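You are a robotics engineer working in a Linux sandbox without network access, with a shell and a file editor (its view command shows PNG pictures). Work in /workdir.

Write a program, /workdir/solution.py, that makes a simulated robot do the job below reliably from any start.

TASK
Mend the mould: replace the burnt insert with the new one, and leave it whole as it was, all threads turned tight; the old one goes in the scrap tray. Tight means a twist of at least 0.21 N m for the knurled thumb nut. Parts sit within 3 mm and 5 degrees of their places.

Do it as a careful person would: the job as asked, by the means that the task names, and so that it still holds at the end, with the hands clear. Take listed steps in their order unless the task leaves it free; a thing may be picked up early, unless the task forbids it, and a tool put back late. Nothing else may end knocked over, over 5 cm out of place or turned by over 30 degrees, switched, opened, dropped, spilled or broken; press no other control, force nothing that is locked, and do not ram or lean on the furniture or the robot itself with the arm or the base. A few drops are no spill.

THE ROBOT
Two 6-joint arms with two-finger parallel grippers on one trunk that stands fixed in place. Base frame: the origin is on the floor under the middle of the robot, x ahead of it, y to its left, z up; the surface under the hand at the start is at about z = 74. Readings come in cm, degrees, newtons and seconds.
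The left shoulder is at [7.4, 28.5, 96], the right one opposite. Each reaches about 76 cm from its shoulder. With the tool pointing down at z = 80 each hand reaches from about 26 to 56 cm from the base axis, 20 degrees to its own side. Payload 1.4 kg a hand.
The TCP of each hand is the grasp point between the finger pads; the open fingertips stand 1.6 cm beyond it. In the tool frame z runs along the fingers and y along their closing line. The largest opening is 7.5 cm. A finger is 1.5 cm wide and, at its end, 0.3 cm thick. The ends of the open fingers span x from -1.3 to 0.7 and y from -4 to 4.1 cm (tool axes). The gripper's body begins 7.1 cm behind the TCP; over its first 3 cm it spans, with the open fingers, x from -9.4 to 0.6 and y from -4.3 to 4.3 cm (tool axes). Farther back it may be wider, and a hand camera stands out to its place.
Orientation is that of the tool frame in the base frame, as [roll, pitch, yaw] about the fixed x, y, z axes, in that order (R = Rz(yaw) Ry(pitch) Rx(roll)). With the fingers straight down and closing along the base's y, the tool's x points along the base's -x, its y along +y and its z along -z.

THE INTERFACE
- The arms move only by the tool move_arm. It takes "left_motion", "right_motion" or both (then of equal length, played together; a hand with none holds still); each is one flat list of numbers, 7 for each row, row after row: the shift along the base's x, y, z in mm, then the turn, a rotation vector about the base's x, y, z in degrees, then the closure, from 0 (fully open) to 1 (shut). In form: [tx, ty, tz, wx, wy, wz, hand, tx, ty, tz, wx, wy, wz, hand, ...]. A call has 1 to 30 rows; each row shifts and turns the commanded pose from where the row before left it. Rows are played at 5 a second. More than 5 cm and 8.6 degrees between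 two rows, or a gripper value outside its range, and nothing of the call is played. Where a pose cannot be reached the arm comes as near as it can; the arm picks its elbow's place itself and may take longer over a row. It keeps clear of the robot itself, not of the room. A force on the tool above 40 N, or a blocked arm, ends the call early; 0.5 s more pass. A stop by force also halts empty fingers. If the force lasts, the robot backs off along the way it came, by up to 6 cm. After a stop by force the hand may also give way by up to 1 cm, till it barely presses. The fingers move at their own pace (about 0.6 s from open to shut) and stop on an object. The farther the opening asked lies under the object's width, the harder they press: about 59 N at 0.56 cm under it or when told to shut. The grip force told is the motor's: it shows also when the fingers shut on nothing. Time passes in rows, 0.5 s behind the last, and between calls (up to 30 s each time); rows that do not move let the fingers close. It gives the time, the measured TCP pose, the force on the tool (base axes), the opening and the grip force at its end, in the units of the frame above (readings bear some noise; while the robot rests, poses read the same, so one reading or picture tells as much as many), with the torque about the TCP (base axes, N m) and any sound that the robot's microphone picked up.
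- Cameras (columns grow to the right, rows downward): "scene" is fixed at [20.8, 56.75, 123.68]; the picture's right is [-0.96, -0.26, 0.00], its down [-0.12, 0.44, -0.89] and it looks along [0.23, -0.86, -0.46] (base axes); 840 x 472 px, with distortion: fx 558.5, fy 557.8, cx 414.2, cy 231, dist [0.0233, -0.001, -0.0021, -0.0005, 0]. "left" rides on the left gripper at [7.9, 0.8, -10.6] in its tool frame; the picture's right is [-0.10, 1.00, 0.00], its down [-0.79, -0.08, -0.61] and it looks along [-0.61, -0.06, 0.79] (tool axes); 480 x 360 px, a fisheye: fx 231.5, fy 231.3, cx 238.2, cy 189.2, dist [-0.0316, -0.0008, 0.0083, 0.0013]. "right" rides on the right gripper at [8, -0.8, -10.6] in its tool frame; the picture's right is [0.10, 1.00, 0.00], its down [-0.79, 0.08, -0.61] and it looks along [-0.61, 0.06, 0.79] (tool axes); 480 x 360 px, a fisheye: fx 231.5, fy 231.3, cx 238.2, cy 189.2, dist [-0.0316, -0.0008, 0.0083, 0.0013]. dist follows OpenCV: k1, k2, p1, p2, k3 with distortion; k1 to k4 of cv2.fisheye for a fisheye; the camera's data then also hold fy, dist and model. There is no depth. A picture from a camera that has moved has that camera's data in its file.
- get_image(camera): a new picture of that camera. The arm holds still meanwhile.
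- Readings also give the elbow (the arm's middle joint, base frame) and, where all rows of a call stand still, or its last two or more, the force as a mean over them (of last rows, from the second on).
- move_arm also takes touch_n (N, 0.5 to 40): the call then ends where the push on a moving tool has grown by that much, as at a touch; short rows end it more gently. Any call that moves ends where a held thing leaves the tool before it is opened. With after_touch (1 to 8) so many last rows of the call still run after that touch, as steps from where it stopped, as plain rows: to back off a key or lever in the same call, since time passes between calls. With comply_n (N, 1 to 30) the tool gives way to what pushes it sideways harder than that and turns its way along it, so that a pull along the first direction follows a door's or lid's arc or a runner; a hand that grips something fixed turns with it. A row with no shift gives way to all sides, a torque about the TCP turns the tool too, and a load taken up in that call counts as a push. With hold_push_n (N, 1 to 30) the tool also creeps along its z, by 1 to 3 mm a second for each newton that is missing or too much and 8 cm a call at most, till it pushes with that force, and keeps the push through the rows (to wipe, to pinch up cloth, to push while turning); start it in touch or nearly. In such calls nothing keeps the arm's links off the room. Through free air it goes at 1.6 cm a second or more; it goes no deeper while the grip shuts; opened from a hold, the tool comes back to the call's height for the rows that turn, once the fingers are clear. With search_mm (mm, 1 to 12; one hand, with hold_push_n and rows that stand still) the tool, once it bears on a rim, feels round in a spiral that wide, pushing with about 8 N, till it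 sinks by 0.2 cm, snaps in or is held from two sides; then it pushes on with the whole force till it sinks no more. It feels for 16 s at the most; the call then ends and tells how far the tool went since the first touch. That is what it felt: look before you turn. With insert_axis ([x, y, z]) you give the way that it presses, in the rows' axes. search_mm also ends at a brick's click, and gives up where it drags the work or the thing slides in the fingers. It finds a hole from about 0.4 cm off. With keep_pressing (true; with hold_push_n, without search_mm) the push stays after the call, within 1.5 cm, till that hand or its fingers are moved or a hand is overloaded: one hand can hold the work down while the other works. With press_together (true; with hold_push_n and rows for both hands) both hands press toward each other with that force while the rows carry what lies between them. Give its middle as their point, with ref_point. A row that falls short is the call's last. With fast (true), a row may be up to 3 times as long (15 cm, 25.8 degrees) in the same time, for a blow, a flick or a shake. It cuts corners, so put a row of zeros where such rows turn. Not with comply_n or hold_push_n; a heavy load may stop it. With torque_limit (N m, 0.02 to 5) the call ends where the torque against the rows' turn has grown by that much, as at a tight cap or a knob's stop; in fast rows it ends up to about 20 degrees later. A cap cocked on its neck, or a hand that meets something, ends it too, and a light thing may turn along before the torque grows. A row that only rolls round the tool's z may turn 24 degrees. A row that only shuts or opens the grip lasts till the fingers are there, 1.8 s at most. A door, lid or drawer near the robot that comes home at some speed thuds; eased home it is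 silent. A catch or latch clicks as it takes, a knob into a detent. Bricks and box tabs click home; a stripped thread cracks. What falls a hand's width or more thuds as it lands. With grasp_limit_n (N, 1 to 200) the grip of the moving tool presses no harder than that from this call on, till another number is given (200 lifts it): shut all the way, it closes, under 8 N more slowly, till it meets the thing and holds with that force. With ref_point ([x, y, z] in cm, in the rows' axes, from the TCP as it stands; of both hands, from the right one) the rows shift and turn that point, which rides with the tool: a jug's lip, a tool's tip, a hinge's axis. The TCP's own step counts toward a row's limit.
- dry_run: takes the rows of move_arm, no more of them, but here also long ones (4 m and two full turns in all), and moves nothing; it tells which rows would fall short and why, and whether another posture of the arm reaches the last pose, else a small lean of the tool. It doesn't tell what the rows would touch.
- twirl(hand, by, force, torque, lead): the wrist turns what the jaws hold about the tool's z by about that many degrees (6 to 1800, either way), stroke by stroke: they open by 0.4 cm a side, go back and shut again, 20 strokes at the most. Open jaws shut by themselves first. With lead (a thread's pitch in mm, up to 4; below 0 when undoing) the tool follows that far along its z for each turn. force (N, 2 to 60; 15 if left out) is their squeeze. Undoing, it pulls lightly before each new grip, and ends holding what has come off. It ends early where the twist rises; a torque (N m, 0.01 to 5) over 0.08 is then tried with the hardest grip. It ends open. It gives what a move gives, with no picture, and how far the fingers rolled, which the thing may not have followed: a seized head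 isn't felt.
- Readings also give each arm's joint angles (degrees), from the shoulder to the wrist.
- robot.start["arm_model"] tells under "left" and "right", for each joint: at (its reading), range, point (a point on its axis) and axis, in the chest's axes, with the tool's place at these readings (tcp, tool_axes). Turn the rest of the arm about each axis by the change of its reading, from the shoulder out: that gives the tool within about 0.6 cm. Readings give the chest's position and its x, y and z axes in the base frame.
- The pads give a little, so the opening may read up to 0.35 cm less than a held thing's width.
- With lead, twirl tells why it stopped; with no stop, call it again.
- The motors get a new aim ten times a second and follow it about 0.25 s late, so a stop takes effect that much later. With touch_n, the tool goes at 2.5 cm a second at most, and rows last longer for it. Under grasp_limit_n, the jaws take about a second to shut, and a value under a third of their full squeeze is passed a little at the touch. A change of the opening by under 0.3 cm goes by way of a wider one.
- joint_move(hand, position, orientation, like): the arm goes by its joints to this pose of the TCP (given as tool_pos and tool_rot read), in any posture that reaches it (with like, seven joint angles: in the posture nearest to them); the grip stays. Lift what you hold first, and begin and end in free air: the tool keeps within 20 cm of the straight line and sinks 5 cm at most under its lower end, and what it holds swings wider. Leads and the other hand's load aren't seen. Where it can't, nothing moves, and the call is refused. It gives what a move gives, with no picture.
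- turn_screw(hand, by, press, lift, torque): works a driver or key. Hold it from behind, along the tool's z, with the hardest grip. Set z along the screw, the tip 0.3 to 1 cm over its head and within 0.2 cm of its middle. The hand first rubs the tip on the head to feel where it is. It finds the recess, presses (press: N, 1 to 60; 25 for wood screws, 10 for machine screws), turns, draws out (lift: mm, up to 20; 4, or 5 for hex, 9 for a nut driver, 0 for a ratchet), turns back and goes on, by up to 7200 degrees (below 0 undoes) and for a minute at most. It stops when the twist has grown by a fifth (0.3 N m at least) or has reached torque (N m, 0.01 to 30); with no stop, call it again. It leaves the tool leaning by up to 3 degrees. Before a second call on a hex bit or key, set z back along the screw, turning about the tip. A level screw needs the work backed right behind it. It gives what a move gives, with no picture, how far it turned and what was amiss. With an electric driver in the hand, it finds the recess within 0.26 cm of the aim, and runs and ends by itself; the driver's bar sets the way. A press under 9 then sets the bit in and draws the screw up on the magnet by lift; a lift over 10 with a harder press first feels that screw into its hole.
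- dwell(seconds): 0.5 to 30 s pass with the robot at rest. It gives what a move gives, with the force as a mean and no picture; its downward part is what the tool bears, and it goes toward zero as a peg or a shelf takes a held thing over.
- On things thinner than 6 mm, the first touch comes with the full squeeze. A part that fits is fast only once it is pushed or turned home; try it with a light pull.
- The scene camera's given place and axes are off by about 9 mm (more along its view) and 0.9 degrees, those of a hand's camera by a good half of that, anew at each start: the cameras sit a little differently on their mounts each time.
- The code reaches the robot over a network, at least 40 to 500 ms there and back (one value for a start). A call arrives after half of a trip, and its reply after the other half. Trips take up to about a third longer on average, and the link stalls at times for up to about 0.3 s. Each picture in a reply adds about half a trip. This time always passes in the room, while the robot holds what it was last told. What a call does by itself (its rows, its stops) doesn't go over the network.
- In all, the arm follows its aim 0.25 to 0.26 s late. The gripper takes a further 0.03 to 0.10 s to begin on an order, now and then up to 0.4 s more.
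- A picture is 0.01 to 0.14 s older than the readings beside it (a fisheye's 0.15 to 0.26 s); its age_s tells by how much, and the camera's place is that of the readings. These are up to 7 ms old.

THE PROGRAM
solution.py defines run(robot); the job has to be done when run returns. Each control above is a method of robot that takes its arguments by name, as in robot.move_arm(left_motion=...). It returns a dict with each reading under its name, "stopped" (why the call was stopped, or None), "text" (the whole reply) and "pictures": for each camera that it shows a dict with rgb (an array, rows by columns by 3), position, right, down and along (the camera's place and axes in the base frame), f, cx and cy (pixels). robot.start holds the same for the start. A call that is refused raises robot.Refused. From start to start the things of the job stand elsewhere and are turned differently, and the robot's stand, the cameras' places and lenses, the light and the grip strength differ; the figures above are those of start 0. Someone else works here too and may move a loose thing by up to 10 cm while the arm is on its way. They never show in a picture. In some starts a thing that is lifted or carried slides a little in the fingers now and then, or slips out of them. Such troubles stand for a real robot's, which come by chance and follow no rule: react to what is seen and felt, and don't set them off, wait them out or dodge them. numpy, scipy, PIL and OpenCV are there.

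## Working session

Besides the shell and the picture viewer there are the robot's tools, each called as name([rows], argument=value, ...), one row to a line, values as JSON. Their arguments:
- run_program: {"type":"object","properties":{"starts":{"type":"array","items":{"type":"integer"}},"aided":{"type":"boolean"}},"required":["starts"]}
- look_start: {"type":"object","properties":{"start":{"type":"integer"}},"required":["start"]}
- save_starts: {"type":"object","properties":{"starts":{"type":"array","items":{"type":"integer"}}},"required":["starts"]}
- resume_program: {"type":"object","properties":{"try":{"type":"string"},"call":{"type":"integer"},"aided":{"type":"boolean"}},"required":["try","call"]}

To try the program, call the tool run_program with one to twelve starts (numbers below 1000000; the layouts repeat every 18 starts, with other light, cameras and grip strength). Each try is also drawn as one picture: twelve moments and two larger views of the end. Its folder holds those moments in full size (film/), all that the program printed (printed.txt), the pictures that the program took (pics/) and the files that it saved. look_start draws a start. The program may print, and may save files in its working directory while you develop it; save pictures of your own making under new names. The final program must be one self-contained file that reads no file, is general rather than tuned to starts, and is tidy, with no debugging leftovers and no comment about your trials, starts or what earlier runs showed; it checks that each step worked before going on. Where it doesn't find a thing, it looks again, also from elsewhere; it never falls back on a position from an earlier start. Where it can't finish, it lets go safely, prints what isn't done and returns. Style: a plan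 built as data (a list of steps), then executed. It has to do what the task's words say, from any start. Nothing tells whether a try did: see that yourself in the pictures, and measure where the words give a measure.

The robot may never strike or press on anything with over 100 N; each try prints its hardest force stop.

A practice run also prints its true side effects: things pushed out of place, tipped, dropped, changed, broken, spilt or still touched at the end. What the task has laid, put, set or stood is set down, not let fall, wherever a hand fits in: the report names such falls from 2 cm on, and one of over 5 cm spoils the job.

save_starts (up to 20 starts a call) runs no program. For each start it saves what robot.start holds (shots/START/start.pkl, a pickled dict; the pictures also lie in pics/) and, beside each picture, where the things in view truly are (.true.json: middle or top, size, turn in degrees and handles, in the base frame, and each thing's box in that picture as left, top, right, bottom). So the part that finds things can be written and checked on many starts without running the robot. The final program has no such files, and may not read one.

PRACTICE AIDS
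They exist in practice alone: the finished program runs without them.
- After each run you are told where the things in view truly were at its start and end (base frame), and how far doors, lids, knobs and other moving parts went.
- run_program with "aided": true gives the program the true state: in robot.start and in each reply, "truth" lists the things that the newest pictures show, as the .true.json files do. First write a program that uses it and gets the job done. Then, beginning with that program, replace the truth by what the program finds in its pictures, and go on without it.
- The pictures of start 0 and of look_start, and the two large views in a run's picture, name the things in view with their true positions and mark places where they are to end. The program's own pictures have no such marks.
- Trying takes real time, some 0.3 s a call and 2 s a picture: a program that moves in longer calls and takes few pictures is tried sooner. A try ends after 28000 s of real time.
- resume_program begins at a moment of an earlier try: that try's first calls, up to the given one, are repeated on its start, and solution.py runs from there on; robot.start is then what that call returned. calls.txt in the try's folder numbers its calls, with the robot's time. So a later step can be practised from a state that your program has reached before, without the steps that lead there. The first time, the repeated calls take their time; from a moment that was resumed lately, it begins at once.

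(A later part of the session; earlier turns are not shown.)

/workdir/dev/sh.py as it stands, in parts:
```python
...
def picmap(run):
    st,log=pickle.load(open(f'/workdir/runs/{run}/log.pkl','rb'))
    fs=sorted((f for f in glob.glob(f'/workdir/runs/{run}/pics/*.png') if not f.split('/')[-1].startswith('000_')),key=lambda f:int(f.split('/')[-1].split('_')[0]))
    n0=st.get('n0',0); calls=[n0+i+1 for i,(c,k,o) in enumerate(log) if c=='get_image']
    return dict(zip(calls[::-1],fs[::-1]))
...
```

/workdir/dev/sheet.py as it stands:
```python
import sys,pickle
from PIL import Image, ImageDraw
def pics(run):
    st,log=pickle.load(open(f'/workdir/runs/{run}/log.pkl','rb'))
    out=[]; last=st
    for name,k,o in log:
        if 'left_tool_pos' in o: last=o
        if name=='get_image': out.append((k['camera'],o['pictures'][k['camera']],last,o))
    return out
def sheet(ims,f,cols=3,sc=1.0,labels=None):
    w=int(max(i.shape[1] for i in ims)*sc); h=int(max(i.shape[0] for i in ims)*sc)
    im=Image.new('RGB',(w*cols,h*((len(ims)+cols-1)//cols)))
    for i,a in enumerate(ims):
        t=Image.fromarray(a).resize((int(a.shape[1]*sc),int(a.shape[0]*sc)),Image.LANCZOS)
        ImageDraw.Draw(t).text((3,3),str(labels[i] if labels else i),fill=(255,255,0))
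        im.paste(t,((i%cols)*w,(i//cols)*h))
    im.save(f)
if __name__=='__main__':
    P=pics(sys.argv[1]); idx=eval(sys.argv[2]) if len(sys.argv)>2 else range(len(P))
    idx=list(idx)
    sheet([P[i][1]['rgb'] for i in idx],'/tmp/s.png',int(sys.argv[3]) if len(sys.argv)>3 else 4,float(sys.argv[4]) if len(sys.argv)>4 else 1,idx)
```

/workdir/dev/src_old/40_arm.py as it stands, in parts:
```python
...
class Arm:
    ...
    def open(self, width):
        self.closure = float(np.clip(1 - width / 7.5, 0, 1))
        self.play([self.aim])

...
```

run_program(starts=[300,301,302,303,304,305,306,307,308,309,310,311], aided=true)

```text
start 300: the program ran to its end; ended at 1354 s after 571 calls; force stops 0; side effects: none; picture: runs/022_start300/film.png
truly, at the start (base frame, cm): insert middle [44.4, -4.5, 78.0], turned -90.0 degrees; insert middle [43.0, -32.7, 76.0], turned -2.0 degrees; insert middle [44.4, -19.5, 78.0], turned -90.0 degrees; insert middle [50.6, -4.5, 78.0], turned 90.0 degrees; insert middle [50.6, -12.0, 78.0], turned 90.0 degrees; insert middle [50.6, -19.5, 78.0], turned 90.0 degrees; clamp bar middle [47.5, -12.0, 80.3], turned -90.0 degrees; knurled thumb nut middle [47.5, 0.8, 80.1], turned -90.0 degrees; knurled thumb nut middle [47.5, -24.8, 80.1], turned -90.0 degrees; burnt insert middle [44.4, -12.0, 78.0], turned -90.0 degrees; mould scrap top [42.4, 12.2, 74.4], turned -80.0 degrees; jaw pad middle [25.5, 13.0, 75.7], turned -87.0 degrees; scrap tray middle [42.4, 12.2, 75.5], turned -80.0 degrees
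truly, at the end (base frame, cm): insert middle [44.4, -4.5, 78.0], turned -89.0 degrees; insert middle [43.0, -32.7, 76.0], turned -2.0 degrees; insert middle [44.4, -19.5, 78.0], turned -90.0 degrees; insert middle [50.6, -4.5, 78.0], turned 90.0 degrees; insert middle [50.6, -12.0, 78.0], turned 90.0 degrees; insert middle [50.6, -19.5, 78.0], turned 90.0 degrees; clamp bar middle [33.9, -13.0, 76.0], turned -90.0 degrees; knurled thumb nut middle [55.5, 11.4, 75.0], turned -109.0 degrees; knurled thumb nut middle [52.1, -34.3, 75.0], turned -71.0 degrees; burnt insert middle [44.4, -11.8, 78.7], turned 90.0 degrees; mould scrap top [42.4, 12.2, 74.4], turned -80.0 degrees; jaw pad middle [25.5, 13.0, 75.7], turned -87.0 degrees; scrap tray middle [42.4, 12.2, 75.5], turned -80.0 degrees; black-tipped post strap middle [45.3, -65.5, 75.9], turned 0.0 degrees; jaw pad middle [44.5, 68.5, 75.7], turned -90.0 degrees; pasted negative plate middle [45.3, -73.5, 81.6], turned 0.0 degrees
Trying to lift off the clamp bar: the clamp bar slipped out of the fingers.
Trying to put the burnt insert in the scrap tray: the burnt insert slipped out of the fingers.
Trying to put the burnt insert in the scrap tray: the burnt insert is nowhere to be seen.
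Trying to put the burnt insert in the scrap tray: the burnt insert is nowhere to be seen.
Trying to put the burnt insert in the scrap tray: the burnt insert is nowhere to be seen.
Trying to put the burnt insert in the scrap tray: the burnt insert is nowhere to be seen.
Trying to put the burnt insert in the scrap tray: the burnt insert is nowhere to be seen.
Trying to put the burnt insert in the scrap tray: the burnt insert is nowhere to be seen.
Trying to put the burnt insert in the scrap tray: the burnt insert is nowhere to be seen.
Trying to put the burnt insert in the scrap tray: the burnt insert is nowhere to be seen.
Trying to put the burnt insert in the scrap tray: the burnt insert is nowhere to be seen.
FAILED at put the burnt insert in the scrap tray

start 301: the program ran to its end; ended at 454 s after 196 calls; force stops 0; side effects: none; picture: runs/022_start301/film.png
truly, at the start (base frame, cm): insert middle [44.4, 5.5, 78.0], turned -90.0 degrees; insert middle [33.0, -1.9, 76.0], turned 51.0 degrees; insert middle [44.4, -9.5, 78.0], turned -90.0 degrees; insert middle [50.6, 5.5, 78.0], turned 90.0 degrees; insert middle [50.6, -2.0, 78.0], turned 90.0 degrees; insert middle [50.6, -9.5, 78.0], turned 90.0 degrees; clamp bar middle [47.5, -2.0, 80.3], turned -90.0 degrees; knurled thumb nut middle [47.5, 10.8, 80.1], turned -90.0 degrees; knurled thumb nut middle [47.5, -14.8, 80.1], turned -90.0 degrees; burnt insert middle [44.4, -2.0, 78.0], turned -90.0 degrees; mould scrap top [40.1, 27.0, 74.4], turned -111.0 degrees; jaw pad middle [25.5, 23.0, 75.7], turned -87.0 degrees; scrap tray middle [40.1, 27.0, 75.5], turned -111.0 degrees; pasted negative plate middle [45.3, -63.5, 81.6], turned 0.0 degrees; black-tipped post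 strap middle [45.3, -55.5, 75.9], turned 0.0 degrees; pasted negative plate middle [45.3, -67.1, 81.6], turned 0.0 degrees
truly, at the end (base frame, cm): insert middle [44.4, 5.5, 78.0], turned -90.0 degrees; insert middle [33.0, -1.9, 76.0], turned 51.0 degrees; insert middle [44.4, -9.5, 78.0], turned -90.0 degrees; insert middle [50.6, 5.5, 78.0], turned 90.0 degrees; insert middle [50.6, -2.0, 78.0], turned 90.0 degrees; insert middle [50.6, -9.5, 78.0], turned 90.0 degrees; clamp bar middle [57.2, -23.4, 75.2], turned -115.0 degrees; knurled thumb nut middle [51.2, 19.8, 75.0], turned -60.0 degrees; knurled thumb nut middle [48.4, -24.0, 75.0], turned -70.0 degrees; burnt insert middle [44.4, -2.0, 78.0], turned -89.0 degrees; mould scrap top [40.1, 27.0, 74.4], turned -111.0 degrees; jaw pad middle [25.5, 23.0, 75.7], turned -87.0 degrees; scrap tray middle [40.1, 27.0, 75.5], turned -111.0 degrees; black-tipped post strap middle [45.3, -55.5, 75.9], turned 0.0 degrees; pasted negative plate middle [45.3, -63.5, 81.6], turned 0.0 degrees; pasted negative plate middle [45.3, -67.1, 81.6], turned 0.0 degrees
Trying to lift off the clamp bar: the right arm let go for practice.
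Trying to lift off the clamp bar: the clamp bar slipped out of the fingers.
Trying to lift off the clamp bar: no hand can take the clamp bar from where it lies.
Trying to lift off the clamp bar: no hand can take the clamp bar from where it lies.
Trying to lift off the clamp bar: no hand can take the clamp bar from where it lies.
Trying to lift off the clamp bar: no hand can take the clamp bar from where it lies.
Trying to lift off the clamp bar: no hand can take the clamp bar from where it lies.
Trying to lift off the clamp bar: no hand can take the clamp bar from where it lies.
Trying to lift off the clamp bar: no hand can take the clamp bar from where it lies.
Trying to lift off the clamp bar: no hand can take the clamp bar from where it lies.
FAILED at lift off the clamp bar

start 302: the program ran to its end; ended at 1182 s after 538 calls; force stops 0; side effects: none; picture: runs/022_start302/film.png
truly, at the start (base frame, cm): insert middle [44.4, 0.5, 78.0], turned -90.0 degrees; insert middle [39.6, -25.5, 76.0], turned -127.0 degrees; insert middle [44.4, -14.5, 78.0], turned -90.0 degrees; insert middle [50.6, 0.5, 78.0], turned 90.0 degrees; insert middle [50.6, -7.0, 78.0], turned 90.0 degrees; insert middle [50.6, -14.5, 78.0], turned 90.0 degrees; clamp bar middle [47.5, -7.0, 80.3], turned -90.0 degrees; knurled thumb nut middle [47.5, 5.8, 80.1], turned -90.0 degrees; knurled thumb nut middle [47.5, -19.8, 80.1], turned -90.0 degrees; burnt insert middle [44.4, -7.0, 78.0], turned -90.0 degrees; mould scrap top [47.4, 22.1, 74.4], turned -104.0 degrees; jaw pad middle [25.5, 18.0, 75.7], turned -87.0 degrees; scrap tray middle [47.4, 22.1, 75.5], turned -104.0 degrees; black-tipped post strap middle [45.3, -60.5, 75.9], turned 0.0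 degrees; pasted negative plate middle [45.3, -68.5, 81.6], turned 0.0 degrees; pasted negative plate middle [45.3, -72.1, 81.6], turned 0.0 degrees
truly, at the end (base frame, cm): insert middle [44.4, 0.5, 78.0], turned -90.0 degrees; insert middle [44.4, -7.1, 78.0], turned -90.0 degrees; insert middle [44.4, -14.5, 78.0], turned -90.0 degrees; insert middle [50.6, 0.5, 78.0], turned 90.0 degrees; insert middle [50.6, -7.0, 78.0], turned 90.0 degrees; insert middle [50.6, -14.5, 78.0], turned 90.0 degrees; clamp bar middle [47.4, -7.1, 80.3], turned -90.0 degrees; knurled thumb nut middle [47.5, 5.8, 80.1], turned -12.0 degrees; knurled thumb nut middle [47.5, -19.8, 80.1], turned -15.0 degrees; burnt insert middle [47.2, 22.4, 76.4], turned -29.0 degrees; mould scrap top [47.4, 22.1, 74.4], turned -104.0 degrees; jaw pad middle [25.5, 18.0, 75.7], turned -87.0 degrees; scrap tray middle [47.4, 22.1, 75.5], turned -104.0 degrees; black-tipped post strap middle [45.3, -60.5, 75.9], turned 0.0 degrees; pasted negative plate middle [45.3, -68.5, 81.6], turned 0.0 degrees; pasted negative plate middle [45.3, -72.1, 81.6], turned 0.0 degrees
Trying to lift off the clamp bar: the clamp bar slipped out of the fingers.
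Trying to put the burnt insert in the scrap tray: the burnt insert slipped out of the fingers.
Trying to fit the new insert: the new insert slipped out of the fingers.
Trying to screw the left nut tight: the left nut has slid in the fingers.
Trying to screw the left nut tight: the left nut slipped out of the fingers.
The left nut is turned with 0.47 N m.
The right nut is turned with 0.58 N m.
done

start 303: the program ran to its end; ended at 1231 s after 536 calls; force stops 0; side effects: none; picture: runs/022_start303/film.png
truly, at the start (base frame, cm): insert middle [44.4, -4.5, 78.0], turned -90.0 degrees; insert middle [61.0, -17.7, 76.0], turned -48.0 degrees; insert middle [44.4, -19.5, 78.0], turned -90.0 degrees; insert middle [50.6, -4.5, 78.0], turned 90.0 degrees; insert middle [50.6, -12.0, 78.0], turned 90.0 degrees; insert middle [50.6, -19.5, 78.0], turned 90.0 degrees; clamp bar middle [47.5, -12.0, 80.3], turned -90.0 degrees; knurled thumb nut middle [47.5, 0.8, 80.1], turned -90.0 degrees; knurled thumb nut middle [47.5, -24.8, 80.1], turned -90.0 degrees; burnt insert middle [44.4, -12.0, 78.0], turned -90.0 degrees; mould scrap top [49.4, 16.8, 74.4], turned -65.0 degrees; jaw pad middle [25.5, 13.0, 75.7], turned -87.0 degrees; scrap tray middle [49.4, 16.8, 75.5], turned -65.0 degrees
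truly, at the end (base frame, cm): insert middle [44.4, -4.5, 78.0], turned -90.0 degrees; insert middle [65.9, -12.8, 76.0], turned -93.0 degrees; insert middle [44.4, -19.5, 78.0], turned -90.0 degrees; insert middle [50.6, -4.5, 78.0], turned 90.0 degrees; insert middle [50.6, -12.0, 78.0], turned 90.0 degrees; insert middle [50.6, -19.5, 78.0], turned 90.0 degrees; clamp bar middle [34.2, -12.8, 76.0], turned -90.0 degrees; knurled thumb nut middle [38.3, 9.3, 75.0], turned -59.0 degrees; knurled thumb nut middle [47.8, -31.9, 75.0], turned -69.0 degrees; burnt insert middle [49.4, 16.8, 76.4], turned 55.0 degrees; mould scrap top [49.4, 16.8, 74.4], turned -65.0 degrees; jaw pad middle [25.5, 13.0, 75.7], turned -87.0 degrees; scrap tray middle [49.4, 16.8, 75.5], turned -65.0 degrees; black-tipped post strap middle [45.3, -65.5, 75.9], turned 0.0 degrees; jaw pad middle [44.5, 68.5, 75.7], turned -90.0 degrees; pasted negative plate middle [45.3, -73.5, 81.6], turned 0.0 degrees
Trying to take off the right nut: the right nut slipped out of the fingers.
Trying to lift off the clamp bar: the clamp bar slipped out of the fingers.
Trying to put the burnt insert in the scrap tray: the burnt insert slipped out of the fingers.
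Trying to put the burnt insert in the scrap tray: the scrap tray is not where it was.
Trying to put the burnt insert in the scrap tray: the burnt insert is not where it was.
Trying to fit the new insert: the new insert slipped out of the fingers.
Trying to fit the new insert: the new insert is nowhere to be seen.
Trying to fit the new insert: the new insert is nowhere to be seen.
Trying to fit the new insert: the new insert is nowhere to be seen.
Trying to fit the new insert: the new insert is nowhere to be seen.
Trying to fit the new insert: the new insert is nowhere to be seen.
Trying to fit the new insert: the new insert is nowhere to be seen.
Trying to fit the new insert: the new insert is nowhere to be seen.
Trying to fit the new insert: the new insert is nowhere to be seen.
Trying to fit the new insert: the new insert is nowhere to be seen.
FAILED at fit the new insert

start 304: the program ran to its end; ended at 621 s after 282 calls; force stops 0; side effects: none; picture: runs/022_start304/film.png
truly, at the start (base frame, cm): insert middle [44.4, -4.5, 78.0], turned -90.0 degrees; insert middle [37.6, -18.4, 76.0], turned 87.0 degrees; insert middle [44.4, -19.5, 78.0], turned -90.0 degrees; insert middle [50.6, -4.5, 78.0], turned 90.0 degrees; insert middle [50.6, -12.0, 78.0], turned 90.0 degrees; insert middle [50.6, -19.5, 78.0], turned 90.0 degrees; clamp bar middle [47.5, -12.0, 80.3], turned -90.0 degrees; knurled thumb nut middle [47.5, 0.8, 80.1], turned -90.0 degrees; knurled thumb nut middle [47.5, -24.8, 80.1], turned -90.0 degrees; burnt insert middle [44.4, -12.0, 78.0], turned -90.0 degrees; mould scrap top [40.4, 12.4, 74.4], turned -86.0 degrees; jaw pad middle [25.5, 13.0, 75.7], turned -87.0 degrees; scrap tray middle [40.4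, 12.4, 75.5], turned -86.0 degrees; black-tipped post strap middle [45.3, -65.5, 75.9], turned 0.0 degrees; pasted negative plate middle [45.3, -73.5, 81.6], turned 0.0 degrees; pasted negative plate middle [45.3, -77.1, 81.6], turned 0.0 degrees
truly, at the end (base frame, cm): insert middle [44.4, -4.5, 78.0], turned -90.0 degrees; insert middle [37.6, -18.4, 76.0], turned 87.0 degrees; insert middle [44.4, -19.5, 78.0], turned -90.0 degrees; insert middle [50.6, -4.5, 78.0], turned 90.0 degrees; insert middle [50.6, -12.0, 78.0], turned 90.0 degrees; insert middle [50.6, -19.5, 78.0], turned 90.0 degrees; clamp bar middle [28.1, -13.1, 76.0], turned -90.0 degrees; knurled thumb nut middle [52.5, 10.5, 75.0], turned -11.0 degrees; knurled thumb nut middle [47.4, -33.8, 75.0], turned -72.0 degrees; burnt insert middle [28.1, 22.3, 75.6], turned -62.0 degrees; mould scrap top [40.4, 12.4, 74.4], turned -86.0 degrees; jaw pad middle [25.5, 13.0, 75.7], turned -87.0 degrees; scrap tray middle [40.4, 12.4, 75.5], turned -86.0 degrees; black-tipped post strap middle [45.3, -65.5, 75.9], turned 0.0 degrees; lock pin middle [34.0, 68.1, 75.6], turned -90.0 degrees; pasted negative plate middle [45.3, -73.5, 81.6], turned 0.0 degrees
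Trying to lift off the clamp bar: the clamp bar slipped out of the fingers.
Trying to put the burnt insert in the scrap tray: the burnt insert slipped out of the fingers.
Trying to put the burnt insert in the scrap tray: the left arm could not reach its goal.
Trying to put the burnt insert in the scrap tray: the left arm could not reach its goal.
Trying to put the burnt insert in the scrap tray: the left arm could not reach its goal.
Trying to put the burnt insert in the scrap tray: the left arm could not reach its goal.
Trying to put the burnt insert in the scrap tray: the left arm could not reach its goal.
Trying to put the burnt insert in the scrap tray: the left arm could not reach its goal.
Trying to put the burnt insert in the scrap tray: the left arm could not reach its goal.
Trying to put the burnt insert in the scrap tray: the left arm could not reach its goal.
Trying to put the burnt insert in the scrap tray: the left arm could not reach its goal.
FAILED at put the burnt insert in the scrap tray
Trying to take the hands away: the left arm could not reach its goal.
Trying to take the hands away: the left arm could not reach its goal.

start 305: the program ran to its end; ended at 1263 s after 528 calls; force stops 0; side effects: none; picture: runs/022_start305/film.png
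truly, at the start (base frame, cm): insert middle [49.4, -9.5, 78.0], turned -90.0 degrees; insert middle [39.7, -41.9, 76.0], turned 12.0 degrees; insert middle [49.4, -24.5, 78.0], turned -90.0 degrees; insert middle [55.6, -9.5, 78.0], turned 90.0 degrees; insert middle [55.6, -17.0, 78.0], turned 90.0 degrees; insert middle [55.6, -24.5, 78.0], turned 90.0 degrees; clamp bar middle [52.5, -17.0, 80.3], turned -90.0 degrees; knurled thumb nut middle [52.5, -4.2, 80.1], turned -90.0 degrees; knurled thumb nut middle [52.5, -29.8, 80.1], turned -90.0 degrees; burnt insert middle [49.4, -17.0, 78.0], turned -90.0 degrees; mould scrap top [54.7, 13.5, 74.4], turned -102.0 degrees; jaw pad middle [30.5, 8.0, 75.7], turned -87.0 degrees; scrap tray middle [54.7, 13.5, 75.5], turned -102.0 degrees; black-tipped post strap middle [50.3, -70.5, 75.9], turned 0.0 degrees; pasted negative plate middle [50.3, -78.5, 81.6], turned 0.0 degrees
truly, at the end (base frame, cm): insert middle [49.4, -9.5, 78.0], turned -90.0 degrees; insert middle [49.4, -17.0, 78.0], turned -89.0 degrees; insert middle [49.4, -24.5, 78.0], turned -90.0 degrees; insert middle [55.6, -9.5, 78.0], turned 90.0 degrees; insert middle [55.6, -17.0, 78.0], turned 90.0 degrees; insert middle [55.6, -24.5, 78.0], turned 90.0 degrees; clamp bar middle [52.5, -17.1, 80.3], turned -90.0 degrees; knurled thumb nut middle [52.5, -4.2, 80.1], turned 41.0 degrees; knurled thumb nut middle [52.5, -29.8, 80.1], turned 77.0 degrees; burnt insert middle [52.6, 13.9, 76.4], turned -177.0 degrees; mould scrap top [54.7, 13.5, 74.4], turned -102.0 degrees; jaw pad middle [30.5, 8.0, 75.7], turned -87.0 degrees; jaw pad middle [49.5, 63.5, 75.7], turned -90.0 degrees; scrap tray middle [54.7, 13.5, 75.5], turned -102.0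 degrees; gripper jaw middle [59.0, 63.5, 78.6], turned -90.0 degrees
Trying to lift off the clamp bar: the clamp bar slipped out of the fingers.
Trying to put the burnt insert in the scrap tray: the burnt insert slipped out of the fingers.
Trying to fit the new insert: the new insert slipped out of the fingers.
The left nut is turned with 0.51 N m.
Trying to screw the right nut tight: the right nut has slid in the fingers.
The right nut is turned with 0.64 N m.
done

start 306: the program ran to its end; ended at 457 s after 191 calls; force stops 0; side effects: mould bar is still touched; picture: runs/022_start306/film.png
truly, at the start (base frame, cm): insert middle [44.4, -9.5, 78.0], turned -90.0 degrees; insert middle [39.8, -40.1, 76.0], turned 35.0 degrees; insert middle [44.4, -24.5, 78.0], turned -90.0 degrees; insert middle [50.6, -9.5, 78.0], turned 90.0 degrees; insert middle [50.6, -17.0, 78.0], turned 90.0 degrees; insert middle [50.6, -24.5, 78.0], turned 90.0 degrees; clamp bar middle [47.5, -17.0, 80.3], turned -90.0 degrees; knurled thumb nut middle [47.5, -4.2, 80.1], turned -90.0 degrees; knurled thumb nut middle [47.5, -29.8, 80.1], turned -90.0 degrees; burnt insert middle [44.4, -17.0, 78.0], turned -90.0 degrees; mould scrap top [39.9, 7.4, 74.4], turned -72.0 degrees; lock pin middle [34.0, 63.1, 75.6], turned -90.0 degrees; jaw pad middle [44.5, 63.5, 75.7], turned -90.0 degrees; jaw pad middle [25.5, 8.0, 75.7], turned -87.0 degrees; gripper jaw middle [54.0, 63.5, 78.6], turned -90.0 degrees; scrap tray middle [39.9, 7.4, 75.5], turned -72.0 degrees
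truly, at the end (base frame, cm): insert middle [44.4, -9.5, 78.0], turned -90.0 degrees; insert middle [39.8, -40.1, 76.0], turned 35.0 degrees; insert middle [44.4, -24.5, 78.0], turned -90.0 degrees; insert middle [50.6, -9.5, 78.0], turned 90.0 degrees; insert middle [50.6, -17.0, 78.0], turned 90.0 degrees; insert middle [50.6, -24.5, 78.0], turned 90.0 degrees; clamp bar middle [49.3, 20.7, 88.2], turned 119.0 degrees; knurled thumb nut middle [28.5, 14.0, 75.0], turned -48.0 degrees; knurled thumb nut middle [48.1, -38.0, 75.0], turned -67.0 degrees; burnt insert middle [44.4, -17.0, 78.0], turned -90.0 degrees; mould scrap top [39.9, 7.4, 74.4], turned -72.0 degrees; scrap tray middle [39.9, 7.4, 75.5], turned -72.0 degrees; lock pin middle [34.0, 63.1, 75.6], turned -90.0 degrees; jaw pad middle [44.5, 63.5, 75.7], turned -90.0 degrees; leaflet middle [70.6, -13.6, 87.3], turned -94.0 degrees; gripper jaw middle [54.0, 63.5, 78.6], turned -90.0 degrees
Trying to lift off the clamp bar: the clamp bar slipped out of the fingers.
Trying to lift off the clamp bar: the place for the clamp bar is taken.
Trying to lift off the clamp bar: the place for the clamp bar is taken.
Trying to lift off the clamp bar: the place for the clamp bar is taken.
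Trying to lift off the clamp bar: there is no room for the clamp bar.
Trying to lift off the clamp bar: there is no room for the clamp bar.
Trying to lift off the clamp bar: there is no room for the clamp bar.
Trying to lift off the clamp bar: there is no room for the clamp bar.
Trying to lift off the clamp bar: there is no room for the clamp bar.
Trying to lift off the clamp bar: there is no room for the clamp bar.
FAILED at lift off the clamp bar
Trying to take the hands away: there is no room for the clamp bar.
Trying to take the hands away: there is no room for the clamp bar.
Trying to take the hands away: there is no room for the clamp bar.
Trying to take the hands away: there is no room for the clamp bar.
Trying to take the hands away: there is no room for the clamp bar.
Trying to take the hands away: there is no room for the clamp bar.
Trying to take the hands away: there is no room for the clamp bar.
Trying to take the hands away: there is no room for the clamp bar.
Trying to take the hands away: there is no room for the clamp bar.
Trying to take the hands away: there is no room for the clamp bar.

start 307: the program ran to its end; ended at 1042 s after 494 calls; force stops 0; side effects: none; picture: runs/022_start307/film.png
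truly, at the start (base frame, cm): insert middle [44.4, -4.5, 78.0], turned -90.0 degrees; insert middle [38.0, -33.5, 76.0], turned 32.0 degrees; insert middle [44.4, -19.5, 78.0], turned -90.0 degrees; insert middle [50.6, -4.5, 78.0], turned 90.0 degrees; insert middle [50.6, -12.0, 78.0], turned 90.0 degrees; insert middle [50.6, -19.5, 78.0], turned 90.0 degrees; clamp bar middle [47.5, -12.0, 80.3], turned -90.0 degrees; knurled thumb nut middle [47.5, 0.8, 80.1], turned -90.0 degrees; knurled thumb nut middle [47.5, -24.8, 80.1], turned -90.0 degrees; burnt insert middle [44.4, -12.0, 78.0], turned -90.0 degrees; mould scrap top [43.5, 13.3, 74.4], turned 20.0 degrees; jaw pad middle [25.5, 13.0, 75.7], turned -87.0 degrees; scrap tray middle [43.5, 13.3, 75.5], turned 20.0 degrees
truly, at the end (base frame, cm): insert middle [44.4, -4.5, 78.0], turned -90.0 degrees; insert middle [44.3, -12.0, 78.0], turned -90.0 degrees; insert middle [44.4, -19.5, 78.0], turned -90.0 degrees; insert middle [50.6, -4.5, 78.0], turned 90.0 degrees; insert middle [50.6, -12.0, 78.0], turned 90.0 degrees; insert middle [50.6, -19.5, 78.0], turned 90.0 degrees; clamp bar middle [47.4, -12.1, 80.3], turned -90.0 degrees; knurled thumb nut middle [57.2, 6.1, 75.0], turned 160.0 degrees; knurled thumb nut middle [48.3, -34.7, 75.0], turned 125.0 degrees; burnt insert middle [43.4, 12.3, 76.4], turned -39.0 degrees; mould scrap top [43.5, 13.3, 74.4], turned 20.0 degrees; jaw pad middle [25.5, 13.0, 75.7], turned -87.0 degrees; scrap tray middle [43.5, 13.3, 75.5], turned 20.0 degrees; lock pin middle [34.0, 68.1, 75.6], turned -90.0 degrees; black-tipped post strap middle [45.3, -65.5, 75.9], turned 0.0 degrees; pasted negative plate middle [45.3, -73.5, 81.6], turned 0.0 degrees
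Trying to take off the right nut: the right arm let go for practice.
Trying to put the burnt insert in the scrap tray: the right arm let go for practice.
Trying to put the clamp bar back: the right arm let go for practice.
Trying to screw the left nut tight: the fingers did not close on the left nut.
Trying to screw the left nut tight: the left nut lies otherwise than it was seen before.
Trying to screw the left nut tight: the left nut lies otherwise than it was seen before.
Trying to screw the left nut tight: the left nut lies otherwise than it was seen before.
Trying to screw the left nut tight: the left nut lies otherwise than it was seen before.
Trying to screw the left nut tight: the left nut lies otherwise than it was seen before.
Trying to screw the left nut tight: the left nut lies otherwise than it was seen before.
Trying to screw the left nut tight: the left nut lies otherwise than it was seen before.
Trying to screw the left nut tight: the left nut lies otherwise than it was seen before.
Trying to screw the left nut tight: the left nut lies otherwise than it was seen before.
FAILED at screw the left nut tight

start 308: the program ran to its end; ended at 945 s after 412 calls; force stops 0; side effects: none; picture: runs/022_start308/film.png
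truly, at the start (base frame, cm): insert middle [44.4, 0.5, 78.0], turned -90.0 degrees; insert middle [33.9, -30.6, 76.0], turned 74.0 degrees; insert middle [44.4, -14.5, 78.0], turned -90.0 degrees; insert middle [50.6, 0.5, 78.0], turned 90.0 degrees; insert middle [50.6, -7.0, 78.0], turned 90.0 degrees; insert middle [50.6, -14.5, 78.0], turned 90.0 degrees; clamp bar middle [47.5, -7.0, 80.3], turned -90.0 degrees; knurled thumb nut middle [47.5, 5.8, 80.1], turned -90.0 degrees; knurled thumb nut middle [47.5, -19.8, 80.1], turned -90.0 degrees; burnt insert middle [44.4, -7.0, 78.0], turned -90.0 degrees; mould scrap top [44.4, 20.6, 74.4], turned -54.0 degrees; jaw pad middle [25.5, 18.0, 75.7], turned -87.0 degrees; scrap tray middle [44.4, 20.6, 75.5], turned -54.0 degrees
truly, at the end (base frame, cm): insert middle [44.4, 0.5, 78.0], turned -90.0 degrees; insert middle [33.9, -30.6, 76.0], turned 74.0 degrees; insert middle [44.4, -14.5, 78.0], turned -90.0 degrees; insert middle [50.6, 0.5, 78.0], turned 90.0 degrees; insert middle [50.6, -7.0, 78.0], turned 90.0 degrees; insert middle [50.6, -14.5, 78.0], turned 90.0 degrees; clamp bar middle [32.3, -7.7, 76.0], turned -90.0 degrees; knurled thumb nut middle [32.7, 14.3, 75.0], turned -34.0 degrees; knurled thumb nut middle [47.3, -28.7, 75.0], turned -62.0 degrees; burnt insert middle [44.4, -7.2, 78.7], turned -90.0 degrees; mould scrap top [44.4, 20.6, 74.4], turned -54.0 degrees; jaw pad middle [25.5, 18.0, 75.7], turned -87.0 degrees; scrap tray middle [44.4, 20.6, 75.5], turned -54.0 degrees; black-tipped post strap middle [45.3, -60.5, 75.9], turned 0.0 degrees; pasted negative plate middle [45.3, -68.5, 81.6], turned 0.0 degrees
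Trying to take off the left nut: the left nut slipped out of the fingers.
Trying to lift off the clamp bar: the clamp bar slipped out of the fingers.
Trying to put the burnt insert in the scrap tray: the burnt insert slipped out of the fingers.
Trying to put the burnt insert in the scrap tray: the burnt insert is nowhere to be seen.
Trying to put the burnt insert in the scrap tray: the burnt insert is nowhere to be seen.
Trying to put the burnt insert in the scrap tray: the left arm could not reach its goal.
Trying to put the burnt insert in the scrap tray: the left arm could not reach its goal.
Trying to put the burnt insert in the scrap tray: the left arm could not reach its goal.
Trying to put the burnt insert in the scrap tray: the left arm could not reach its goal.
Trying to put the burnt insert in the scrap tray: the left arm could not reach its goal.
Trying to put the burnt insert in the scrap tray: the left arm could not reach its goal.
Trying to put the burnt insert in the scrap tray: the left arm could not reach its goal.
FAILED at put the burnt insert in the scrap tray

start 309: the program ran to its end; ended at 1100 s after 491 calls; force stops 0; side effects: none; picture: runs/022_start309/film.png
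truly, at the start (base frame, cm): insert middle [49.4, -9.5, 78.0], turned -90.0 degrees; insert middle [45.7, -37.7, 76.0], turned -46.0 degrees; insert middle [49.4, -24.5, 78.0], turned -90.0 degrees; insert middle [55.6, -9.5, 78.0], turned 90.0 degrees; insert middle [55.6, -17.0, 78.0], turned 90.0 degrees; insert middle [55.6, -24.5, 78.0], turned 90.0 degrees; clamp bar middle [52.5, -17.0, 80.3], turned -90.0 degrees; knurled thumb nut middle [52.5, -4.2, 80.1], turned -90.0 degrees; knurled thumb nut middle [52.5, -29.8, 80.1], turned -90.0 degrees; burnt insert middle [49.4, -17.0, 78.0], turned -90.0 degrees; mould scrap top [60.6, 10.9, 74.4], turned -86.0 degrees; jaw pad middle [30.5, 8.0, 75.7], turned -87.0 degrees; scrap tray middle [60.6, 10.9, 75.5], turned -86.0 degrees
truly, at the end (base frame, cm): insert middle [49.4, -9.5, 78.0], turned -90.0 degrees; insert middle [49.4, -17.0, 78.0], turned -90.0 degrees; insert middle [49.4, -24.5, 78.0], turned -90.0 degrees; insert middle [55.6, -9.5, 78.0], turned 90.0 degrees; insert middle [55.6, -17.0, 78.0], turned 90.0 degrees; insert middle [55.6, -24.5, 78.0], turned 90.0 degrees; clamp bar middle [52.6, -16.9, 80.3], turned -90.0 degrees; knurled thumb nut middle [52.5, -4.2, 80.1], turned 52.0 degrees; knurled thumb nut middle [52.5, -29.8, 80.1], turned -10.0 degrees; burnt insert middle [60.4, 10.9, 76.4], turned -86.0 degrees; mould scrap top [60.6, 10.9, 74.4], turned -86.0 degrees; jaw pad middle [30.5, 8.0, 75.7], turned -87.0 degrees; jaw pad middle [49.5, 63.5, 75.7], turned -90.0 degrees
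Trying to lift off the clamp bar: the clamp bar slipped out of the fingers.
Trying to put the burnt insert in the scrap tray: the burnt insert slipped out of the fingers.
Trying to fit the new insert: the new insert lies otherwise than it was seen before.
Trying to put the clamp bar back: the clamp bar slipped out of the fingers.
The left nut is turned with 0.54 N m.
The right nut is turned with 0.57 N m.
done

start 310: the program ran to its end; ended at 947 s after 409 calls; force stops 0; side effects: none; picture: runs/022_start310/film.png
truly, at the start (base frame, cm): insert middle [44.4, 0.5, 78.0], turned -90.0 degrees; insert middle [27.5, -11.8, 76.0], turned -57.0 degrees; insert middle [44.4, -14.5, 78.0], turned -90.0 degrees; insert middle [50.6, 0.5, 78.0], turned 90.0 degrees; insert middle [50.6, -7.0, 78.0], turned 90.0 degrees; insert middle [50.6, -14.5, 78.0], turned 90.0 degrees; clamp bar middle [47.5, -7.0, 80.3], turned -90.0 degrees; knurled thumb nut middle [47.5, 5.8, 80.1], turned -90.0 degrees; knurled thumb nut middle [47.5, -19.8, 80.1], turned -90.0 degrees; burnt insert middle [44.4, -7.0, 78.0], turned -90.0 degrees; mould scrap top [49.1, 24.0, 74.4], turned -128.0 degrees; jaw pad middle [25.5, 18.0, 75.7], turned -87.0 degrees; scrap tray middle [49.1, 24.0, 75.5], turned -128.0 degrees; leaflet middle [74.2, -13.0, 87.3], turned -90.0 degrees
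truly, at the end (base frame, cm): insert middle [44.4, 0.5, 78.0], turned -90.0 degrees; insert middle [44.4, -7.0, 78.0], turned -91.0 degrees; insert middle [44.4, -14.5, 78.0], turned -90.0 degrees; insert middle [50.6, 0.5, 78.0], turned 90.0 degrees; insert middle [50.6, -7.0, 78.0], turned 90.0 degrees; insert middle [50.6, -14.5, 78.0], turned 90.0 degrees; clamp bar middle [47.5, -7.1, 80.3], turned -90.0 degrees; knurled thumb nut middle [47.5, 5.8, 80.1], turned -20.0 degrees; knurled thumb nut middle [47.5, -19.8, 80.1], turned 4.0 degrees; burnt insert middle [49.5, 24.4, 76.4], turned -23.0 degrees; mould scrap top [49.1, 24.0, 74.4], turned -128.0 degrees; jaw pad middle [25.5, 18.0, 75.7], turned -87.0 degrees; scrap tray middle [49.1, 24.0, 75.5], turned -128.0 degrees; black-tipped post strap middle [45.3, -60.5, 75.9], turned 0.0 degrees; pasted negative plate middle [45.3, -68.5, 81.6], turned 0.0 degrees; pasted negative plate middle [45.3, -72.1, 81.6], turned 0.0 degrees
Trying to lift off the clamp bar: the clamp bar slipped out of the fingers.
Trying to put the burnt insert in the scrap tray: the left arm let go for practice.
Trying to fit the new insert: the new insert slipped out of the fingers.
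The left nut is turned with 0.47 N m.
The right nut is turned with 0.69 N m.
done

start 311: the program ran to its end; ended at 1356 s after 558 calls; force stops 0; side effects: none; picture: runs/022_start311/film.png
truly, at the start (base frame, cm): insert middle [44.4, 0.5, 78.0], turned -90.0 degrees; insert middle [34.4, -25.0, 76.0], turned 161.0 degrees; insert middle [44.4, -14.5, 78.0], turned -90.0 degrees; insert middle [50.6, 0.5, 78.0], turned 90.0 degrees; insert middle [50.6, -7.0, 78.0], turned 90.0 degrees; insert middle [50.6, -14.5, 78.0], turned 90.0 degrees; clamp bar middle [47.5, -7.0, 80.3], turned -90.0 degrees; knurled thumb nut middle [47.5, 5.8, 80.1], turned -90.0 degrees; knurled thumb nut middle [47.5, -19.8, 80.1], turned -90.0 degrees; burnt insert middle [44.4, -7.0, 78.0], turned -90.0 degrees; mould scrap top [48.4, 24.8, 74.4], turned -113.0 degrees; jaw pad middle [25.5, 18.0, 75.7], turned -87.0 degrees; scrap tray middle [48.4, 24.8, 75.5], turned -113.0 degrees
truly, at the end (base frame, cm): insert middle [44.4, 0.5, 78.0], turned -90.0 degrees; insert middle [44.4, -7.0, 78.0], turned -90.0 degrees; insert middle [44.4, -14.5, 78.0], turned -90.0 degrees; insert middle [50.6, 0.5, 78.0], turned 90.0 degrees; insert middle [50.6, -7.0, 78.0], turned 90.0 degrees; insert middle [50.6, -14.5, 78.0], turned 90.0 degrees; clamp bar middle [47.4, -7.1, 80.3], turned -90.0 degrees; knurled thumb nut middle [47.5, 5.8, 80.1], turned -19.0 degrees; knurled thumb nut middle [47.5, -19.8, 80.1], turned 2.0 degrees; burnt insert middle [48.4, 24.5, 76.4], turned 172.0 degrees; mould scrap top [48.4, 24.8, 74.4], turned -113.0 degrees; jaw pad middle [25.5, 18.0, 75.7], turned -87.0 degrees; scrap tray middle [48.4, 24.8, 75.5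], turned -113.0 degrees; black-tipped post strap middle [45.3, -60.5, 75.9], turned 0.0 degrees; pasted negative plate middle [45.3, -68.5, 81.6], turned 0.0 degrees
Trying to take off the left nut: the left nut slipped out of the fingers.
Trying to lift off the clamp bar: the clamp bar slipped out of the fingers.
Trying to fit the new insert: the new insert slipped out of the fingers.
Trying to fit the new insert: the new insert cannot be seen well enough in the fingers.
The left nut is turned with 0.48 N m.
The right nut is turned with 0.55 N m.
done
```

```bash
cd /workdir/dev; for s in 300 301 303 304 306 307 308; do echo == $s; grep -h "INJECT" ../runs/022_start$s/trace.txt | cut -c1-120; done; cat tv.sh; cat sh.py | head -20
```

```text
== 300
 380.9 c173   INJECT clamp bar [ 34.02 -12.    79.05] yaw -1 tilt 0
 413.9 c191 INJECT burnt insert [44.3  -7.17 81.93] yaw 8 tilt -0
== 301
 389.8 c163   INJECT clamp bar [40.68 -6.07 81.36] yaw 5 tilt 1
== 303
 207.7 c89   INJECT right nut [ 47.9  -31.13  79.3 ] yaw 96 tilt -0
 412.6 c167   INJECT clamp bar [ 33.99 -11.8   79.23] yaw 0 tilt 0
 455.7 c182 INJECT burnt insert [ 44.15 -11.24  79.03] yaw 0 tilt 0
 643.1 c260   INJECT new insert [ 55.55 -14.79  81.65] yaw 29 tilt -0
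== 304
 421.8 c180   INJECT clamp bar [ 47.13 -12.2   81.52] yaw -4 tilt 1
 496.8 c220 INJECT burnt insert [42.95  1.84 81.88] yaw 31 tilt -0
== 306
 386.4 c162   INJECT clamp bar [ 39.66 -18.43  81.41] yaw 1 tilt 1
== 307
 183.3 c81 INJECT right nut [ 47.27 -23.87  80.  ] yaw 109 tilt -0
 478.6 c210 INJECT burnt insert [ 44.44 -11.01  76.83] yaw -1 tilt 0
 652.6 c294   INJECT clamp bar [ 47.92 -11.05  80.7 ] yaw -0 tilt -1
== 308
 338.7 c148   INJECT left nut [43.31  8.36 81.47] yaw 73 tilt -0
 400.7 c181   INJECT clamp bar [47.27 -6.56 81.45] yaw 3 tilt 1
 468.8 c218 INJECT burnt insert [43.98 -4.63 81.39] yaw 7 tilt 1
#!/bin/bash
# tv.sh RUN FROMCALL TOCALL [width]: compact trace
awk -v a=$2 -v b=$3 '{c=substr($2,2)+0; if(c>=a&&c<=b)print}' /workdir/runs/$1/trace.txt | sed -E 's/ +/ /g; s/\[ /[/g; s/ \]/]/g; s/(^|[ [-])0\./\1./g; s/ [0-9.]+s$//; s/\[(left nut|right nut|new insert|burnt insert|clamp bar|scrap tray) true/[T/; s/^ ?[0-9.]+ //' | cut -c1-${4:-200}
import sys,glob,pickle,numpy as np
from PIL import Image
from sheet import sheet
def picmap(run):
    st,log=pickle.load(open(f'/workdir/runs/{run}/log.pkl','rb'))
    fs=sorted((f for f in glob.glob(f'/workdir/runs/{run}/pics/*.png') if not f.split('/')[-1].startswith('000_')),key=lambda f:int(f.split('/')[-1].split('_')[0]))
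    n0=st.get('n0',0); calls=[n0+i+1 for i,(c,k,o) in enumerate(log) if c=='get_image']
    return dict(zip(calls[::-1],fs[::-1]))
if __name__=='__main__':
    run=sys.argv[1]; idx=eval(sys.argv[2]); M=picmap(run)
    ims=[np.array(Image.open(M[i]).convert('RGB')) for i in idx]
    if len(sys.argv)>5: x0,y0,x1,y1=eval(sys.argv[5]); ims=[i[y0:y1,x0:x1] for i in ims]
    sheet(ims,'/tmp/s.png',int(sys.argv[3]) if len(sys.argv)>3 else 3,float(sys.argv[4]) if len(sys.argv)>4 else 1,list(idx))
```

```bash
cd /workdir/dev; ./tv.sh 022_start300 186 215 230 | head -30; python3 - <<'EOF'
from sh import picmap
print(sorted(c for c in picmap('022_start300') if 188<c<215), sorted(c for c in picmap('022_start308') if 215<c<240))
EOF
```

```text
c186 look r [43.18 -11.53 83.01] yaw -1 tilt 20 .92/372 [.04 -.17 .02 .06 -.05 -.31]
c187 approach -> miss [-.07 .07 -.11 .05 .2 .02]
c188 clasp -> w 3.16 53.1N [T [44.4, -12.0, 78.0] yaw -90.0 tilt 0 est-true [. . .] lean .0]
c190 look r [43.13 -11.39 83.33] yaw -1 tilt 20 .98/348 [-.15 .1 -.17 -.25 .28 .22] hold True [-.06 .01 -.03 -.01 -.08 .22] [T [44.3, -11.9, 81.4] yaw -90.0 tilt 0 est-true [.02 -.07 -.02] lean .5]
c190 lift -> True [T [44.3, -11.9, 81.4] yaw -90.0 tilt 0 est-true [.02 -.07 -.02] lean .5]
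c191 INJECT burnt insert [44.3 -7.17 81.93] yaw 8 tilt -0
c193 TROUBLE the burnt insert slipped out of the fingers
c193 recover 
c198 look r [41.28 -8.89 87.39] yaw 31 tilt 12 .94/377 [.01 -.04 .04 .1 -.1 -.03]
c198 locate -> burnt insert False .00 < T0.68 T0.36 T0.26 L0.74 A0.25 L0.29> [T [44.4, -11.8, 78.7] yaw 90.0 tilt 132 est-true [.16 4.3 5.65] lean 1.0]
c200 look r [44.6 -7.87 89.59] yaw 81 tilt 12 .95/295 [-.01 -.04 .08 .01 -.09 .09]
c200 locate -> burnt insert False .00 < P0.67 T0.58 L0.73> [T [44.4, -11.8, 78.7] yaw 90.0 tilt 132 est-true [.16 4.3 5.65] lean 1.0]
c202 look r [43.66 -6.55 89.09] yaw -19 tilt 12 .96/386 [-.05 -.07 -.01 . -.1 .02]
c202 locate -> burnt insert False .00 < T0.19 A0.31 L0.24> [T [44.4, -11.8, 78.7] yaw 90.0 tilt 132 est-true [.16 4.3 5.65] lean 1.0]
c204 look r [36.06 -12.03 90.84] yaw 31 tilt 12 .96/365 [-.04 -.04 -.05 -.03 .02 .07]
c204 locate -> burnt insert False .00 < T0.72 T0.26 T0.20 T0.22 T0.22 T0.27 L0.81 L0.31 L0.24 L0.21 L0.30> [T [44.4, -11.8, 78.7] yaw 90.0 tilt 132 est-true [.16 4.3 5.65] lean 1.0]
c206 look r [43.84 -11.65 96.13] yaw 21 tilt 9 .96/444 [-.01 .02 -.03 .05 .05 .09]
c206 locate -> burnt insert False .00 < T0.69 T0.25 T0.26 T0.18 T0.25 L0.74 A0.37 L0.25 L0.16 L0.20 L0.27 L0.18> [T [44.4, -11.8, 78.7] yaw 90.0 tilt 132 est-true [.16 4.3 5.65] lean 1.0]
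c208 look r [34.24 -8.02 95.9] yaw 15 tilt -5 .92/353 [.09 .04 -.03 .01 -.04 .08]
c208 locate -> burnt insert False .00 < T0.61 T0.25 T0.44 L0.72 L0.22 L0.28 L0.40 L0.24> [T [44.4, -11.8, 78.7] yaw 90.0 tilt 132 est-true [.16 4.3 5.65] lean 1.0]
c210 look r [28.15 -29.68 95.97] yaw -0 tilt -12 .95/192 [.03 .14 -.01 -.06 -.09 -.07]
c210 locate -> burnt insert False .00 < T0.72 T0.29 T0.32 L0.76 L0.32 L0.42> [T [44.4, -11.8, 78.7] yaw 90.0 tilt 132 est-true [.16 4.3 5.65] lean 1.0]
c212 look r [42.08 -43.81 96.03] yaw -0 tilt 0 .96/419 [.06 .12 -. -.07 -.1 .14]
c212 locate -> burnt insert True .74 fitted < P0.77 T0.40 T0.30 T0.19 T0.21 L0.38 L0.18 L0.20 L0.18> [T [44.4, -11.8, 78.7] yaw 90.0 tilt 132 est-true [-.05 -.15 -.35] lean .8]
c214 look r [40.86 -13.18 87.32] yaw 26 tilt 12 .96/367 [.04 -.1 .03 .12 -.07 -.19]
c214 locate -> burnt insert False .00 < T0.70 T0.22 T0.19 T0.26 L0.75 A0.28 L0.19 L0.28> [T [44.4, -11.8, 78.7] yaw 90.0 tilt 132 est-true [-.05 -.15 -.35] lean .8]
[190, 198, 200, 202, 204, 206, 208, 210, 212, 214] [217, 225, 227, 230, 232, 234, 236, 238]
```

```bash
cd /workdir/dev; python3 - <<'EOF'
from sh import *
ims=[];lab=[]
for run,cs in(('022_start300',[198,200,202]),('022_start308',[225,227,230])):
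    M=picmap(run)
    for c in cs: ims.append(np.array(Image.open(M[c]).convert('RGB'))); lab.append(c)
sheet(ims,'/tmp/s.png',3,1,lab)
EOF
./tv.sh 022_start308 218 232 230 | head -12
```

```text
c218 INJECT burnt insert [43.98 -4.63 81.39] yaw 7 tilt 1
c220 TROUBLE the burnt insert slipped out of the fingers
c220 recover 
c225 look l [41.64 -2.47 87.65] yaw -42 tilt 12 .97/378 [-.08 -.18 -.09 -.07 .02 -.05]
c225 locate -> burnt insert False .00 < T0.16 L0.17> [T [44.4, -7.2, 78.7] yaw -90.0 tilt 48 est-true [.46 1.92 6.26] lean 1.6]
c227 look l [43.69 -5.08 89.79] yaw 8 tilt 25 .96/414 [-.05 -.06 .23 -.17 -.09 .14]
c227 locate -> burnt insert False .00 < T0.22 L0.37 L0.24> [T [44.4, -7.2, 78.7] yaw -90.0 tilt 48 est-true [.46 1.92 6.26] lean 1.6]
c230 look r [43.93 -4.7 89.66] yaw -17 tilt 12 .94/390 [-.14 -.11 -.04 -.08 .11 .01]
c230 locate -> burnt insert False .00 < T0.29 L0.33 L0.27> [T [44.4, -7.2, 78.7] yaw -90.0 tilt 48 est-true [.46 1.92 6.26] lean 1.6]
c232 look r [36.59 -10.6 91.19] yaw 32 tilt 12 .96/397 [.01 -.13 -.01 .03 -.04 -.24]
c232 locate -> burnt insert False .00 < T0.70 T0.17 T0.48 T0.20 L0.81 L0.16 L0.51 L0.20> [T [44.4, -7.2, 78.7] yaw -90.0 tilt 48 est-true [.46 1.92 6.26] lean 1.6]
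```

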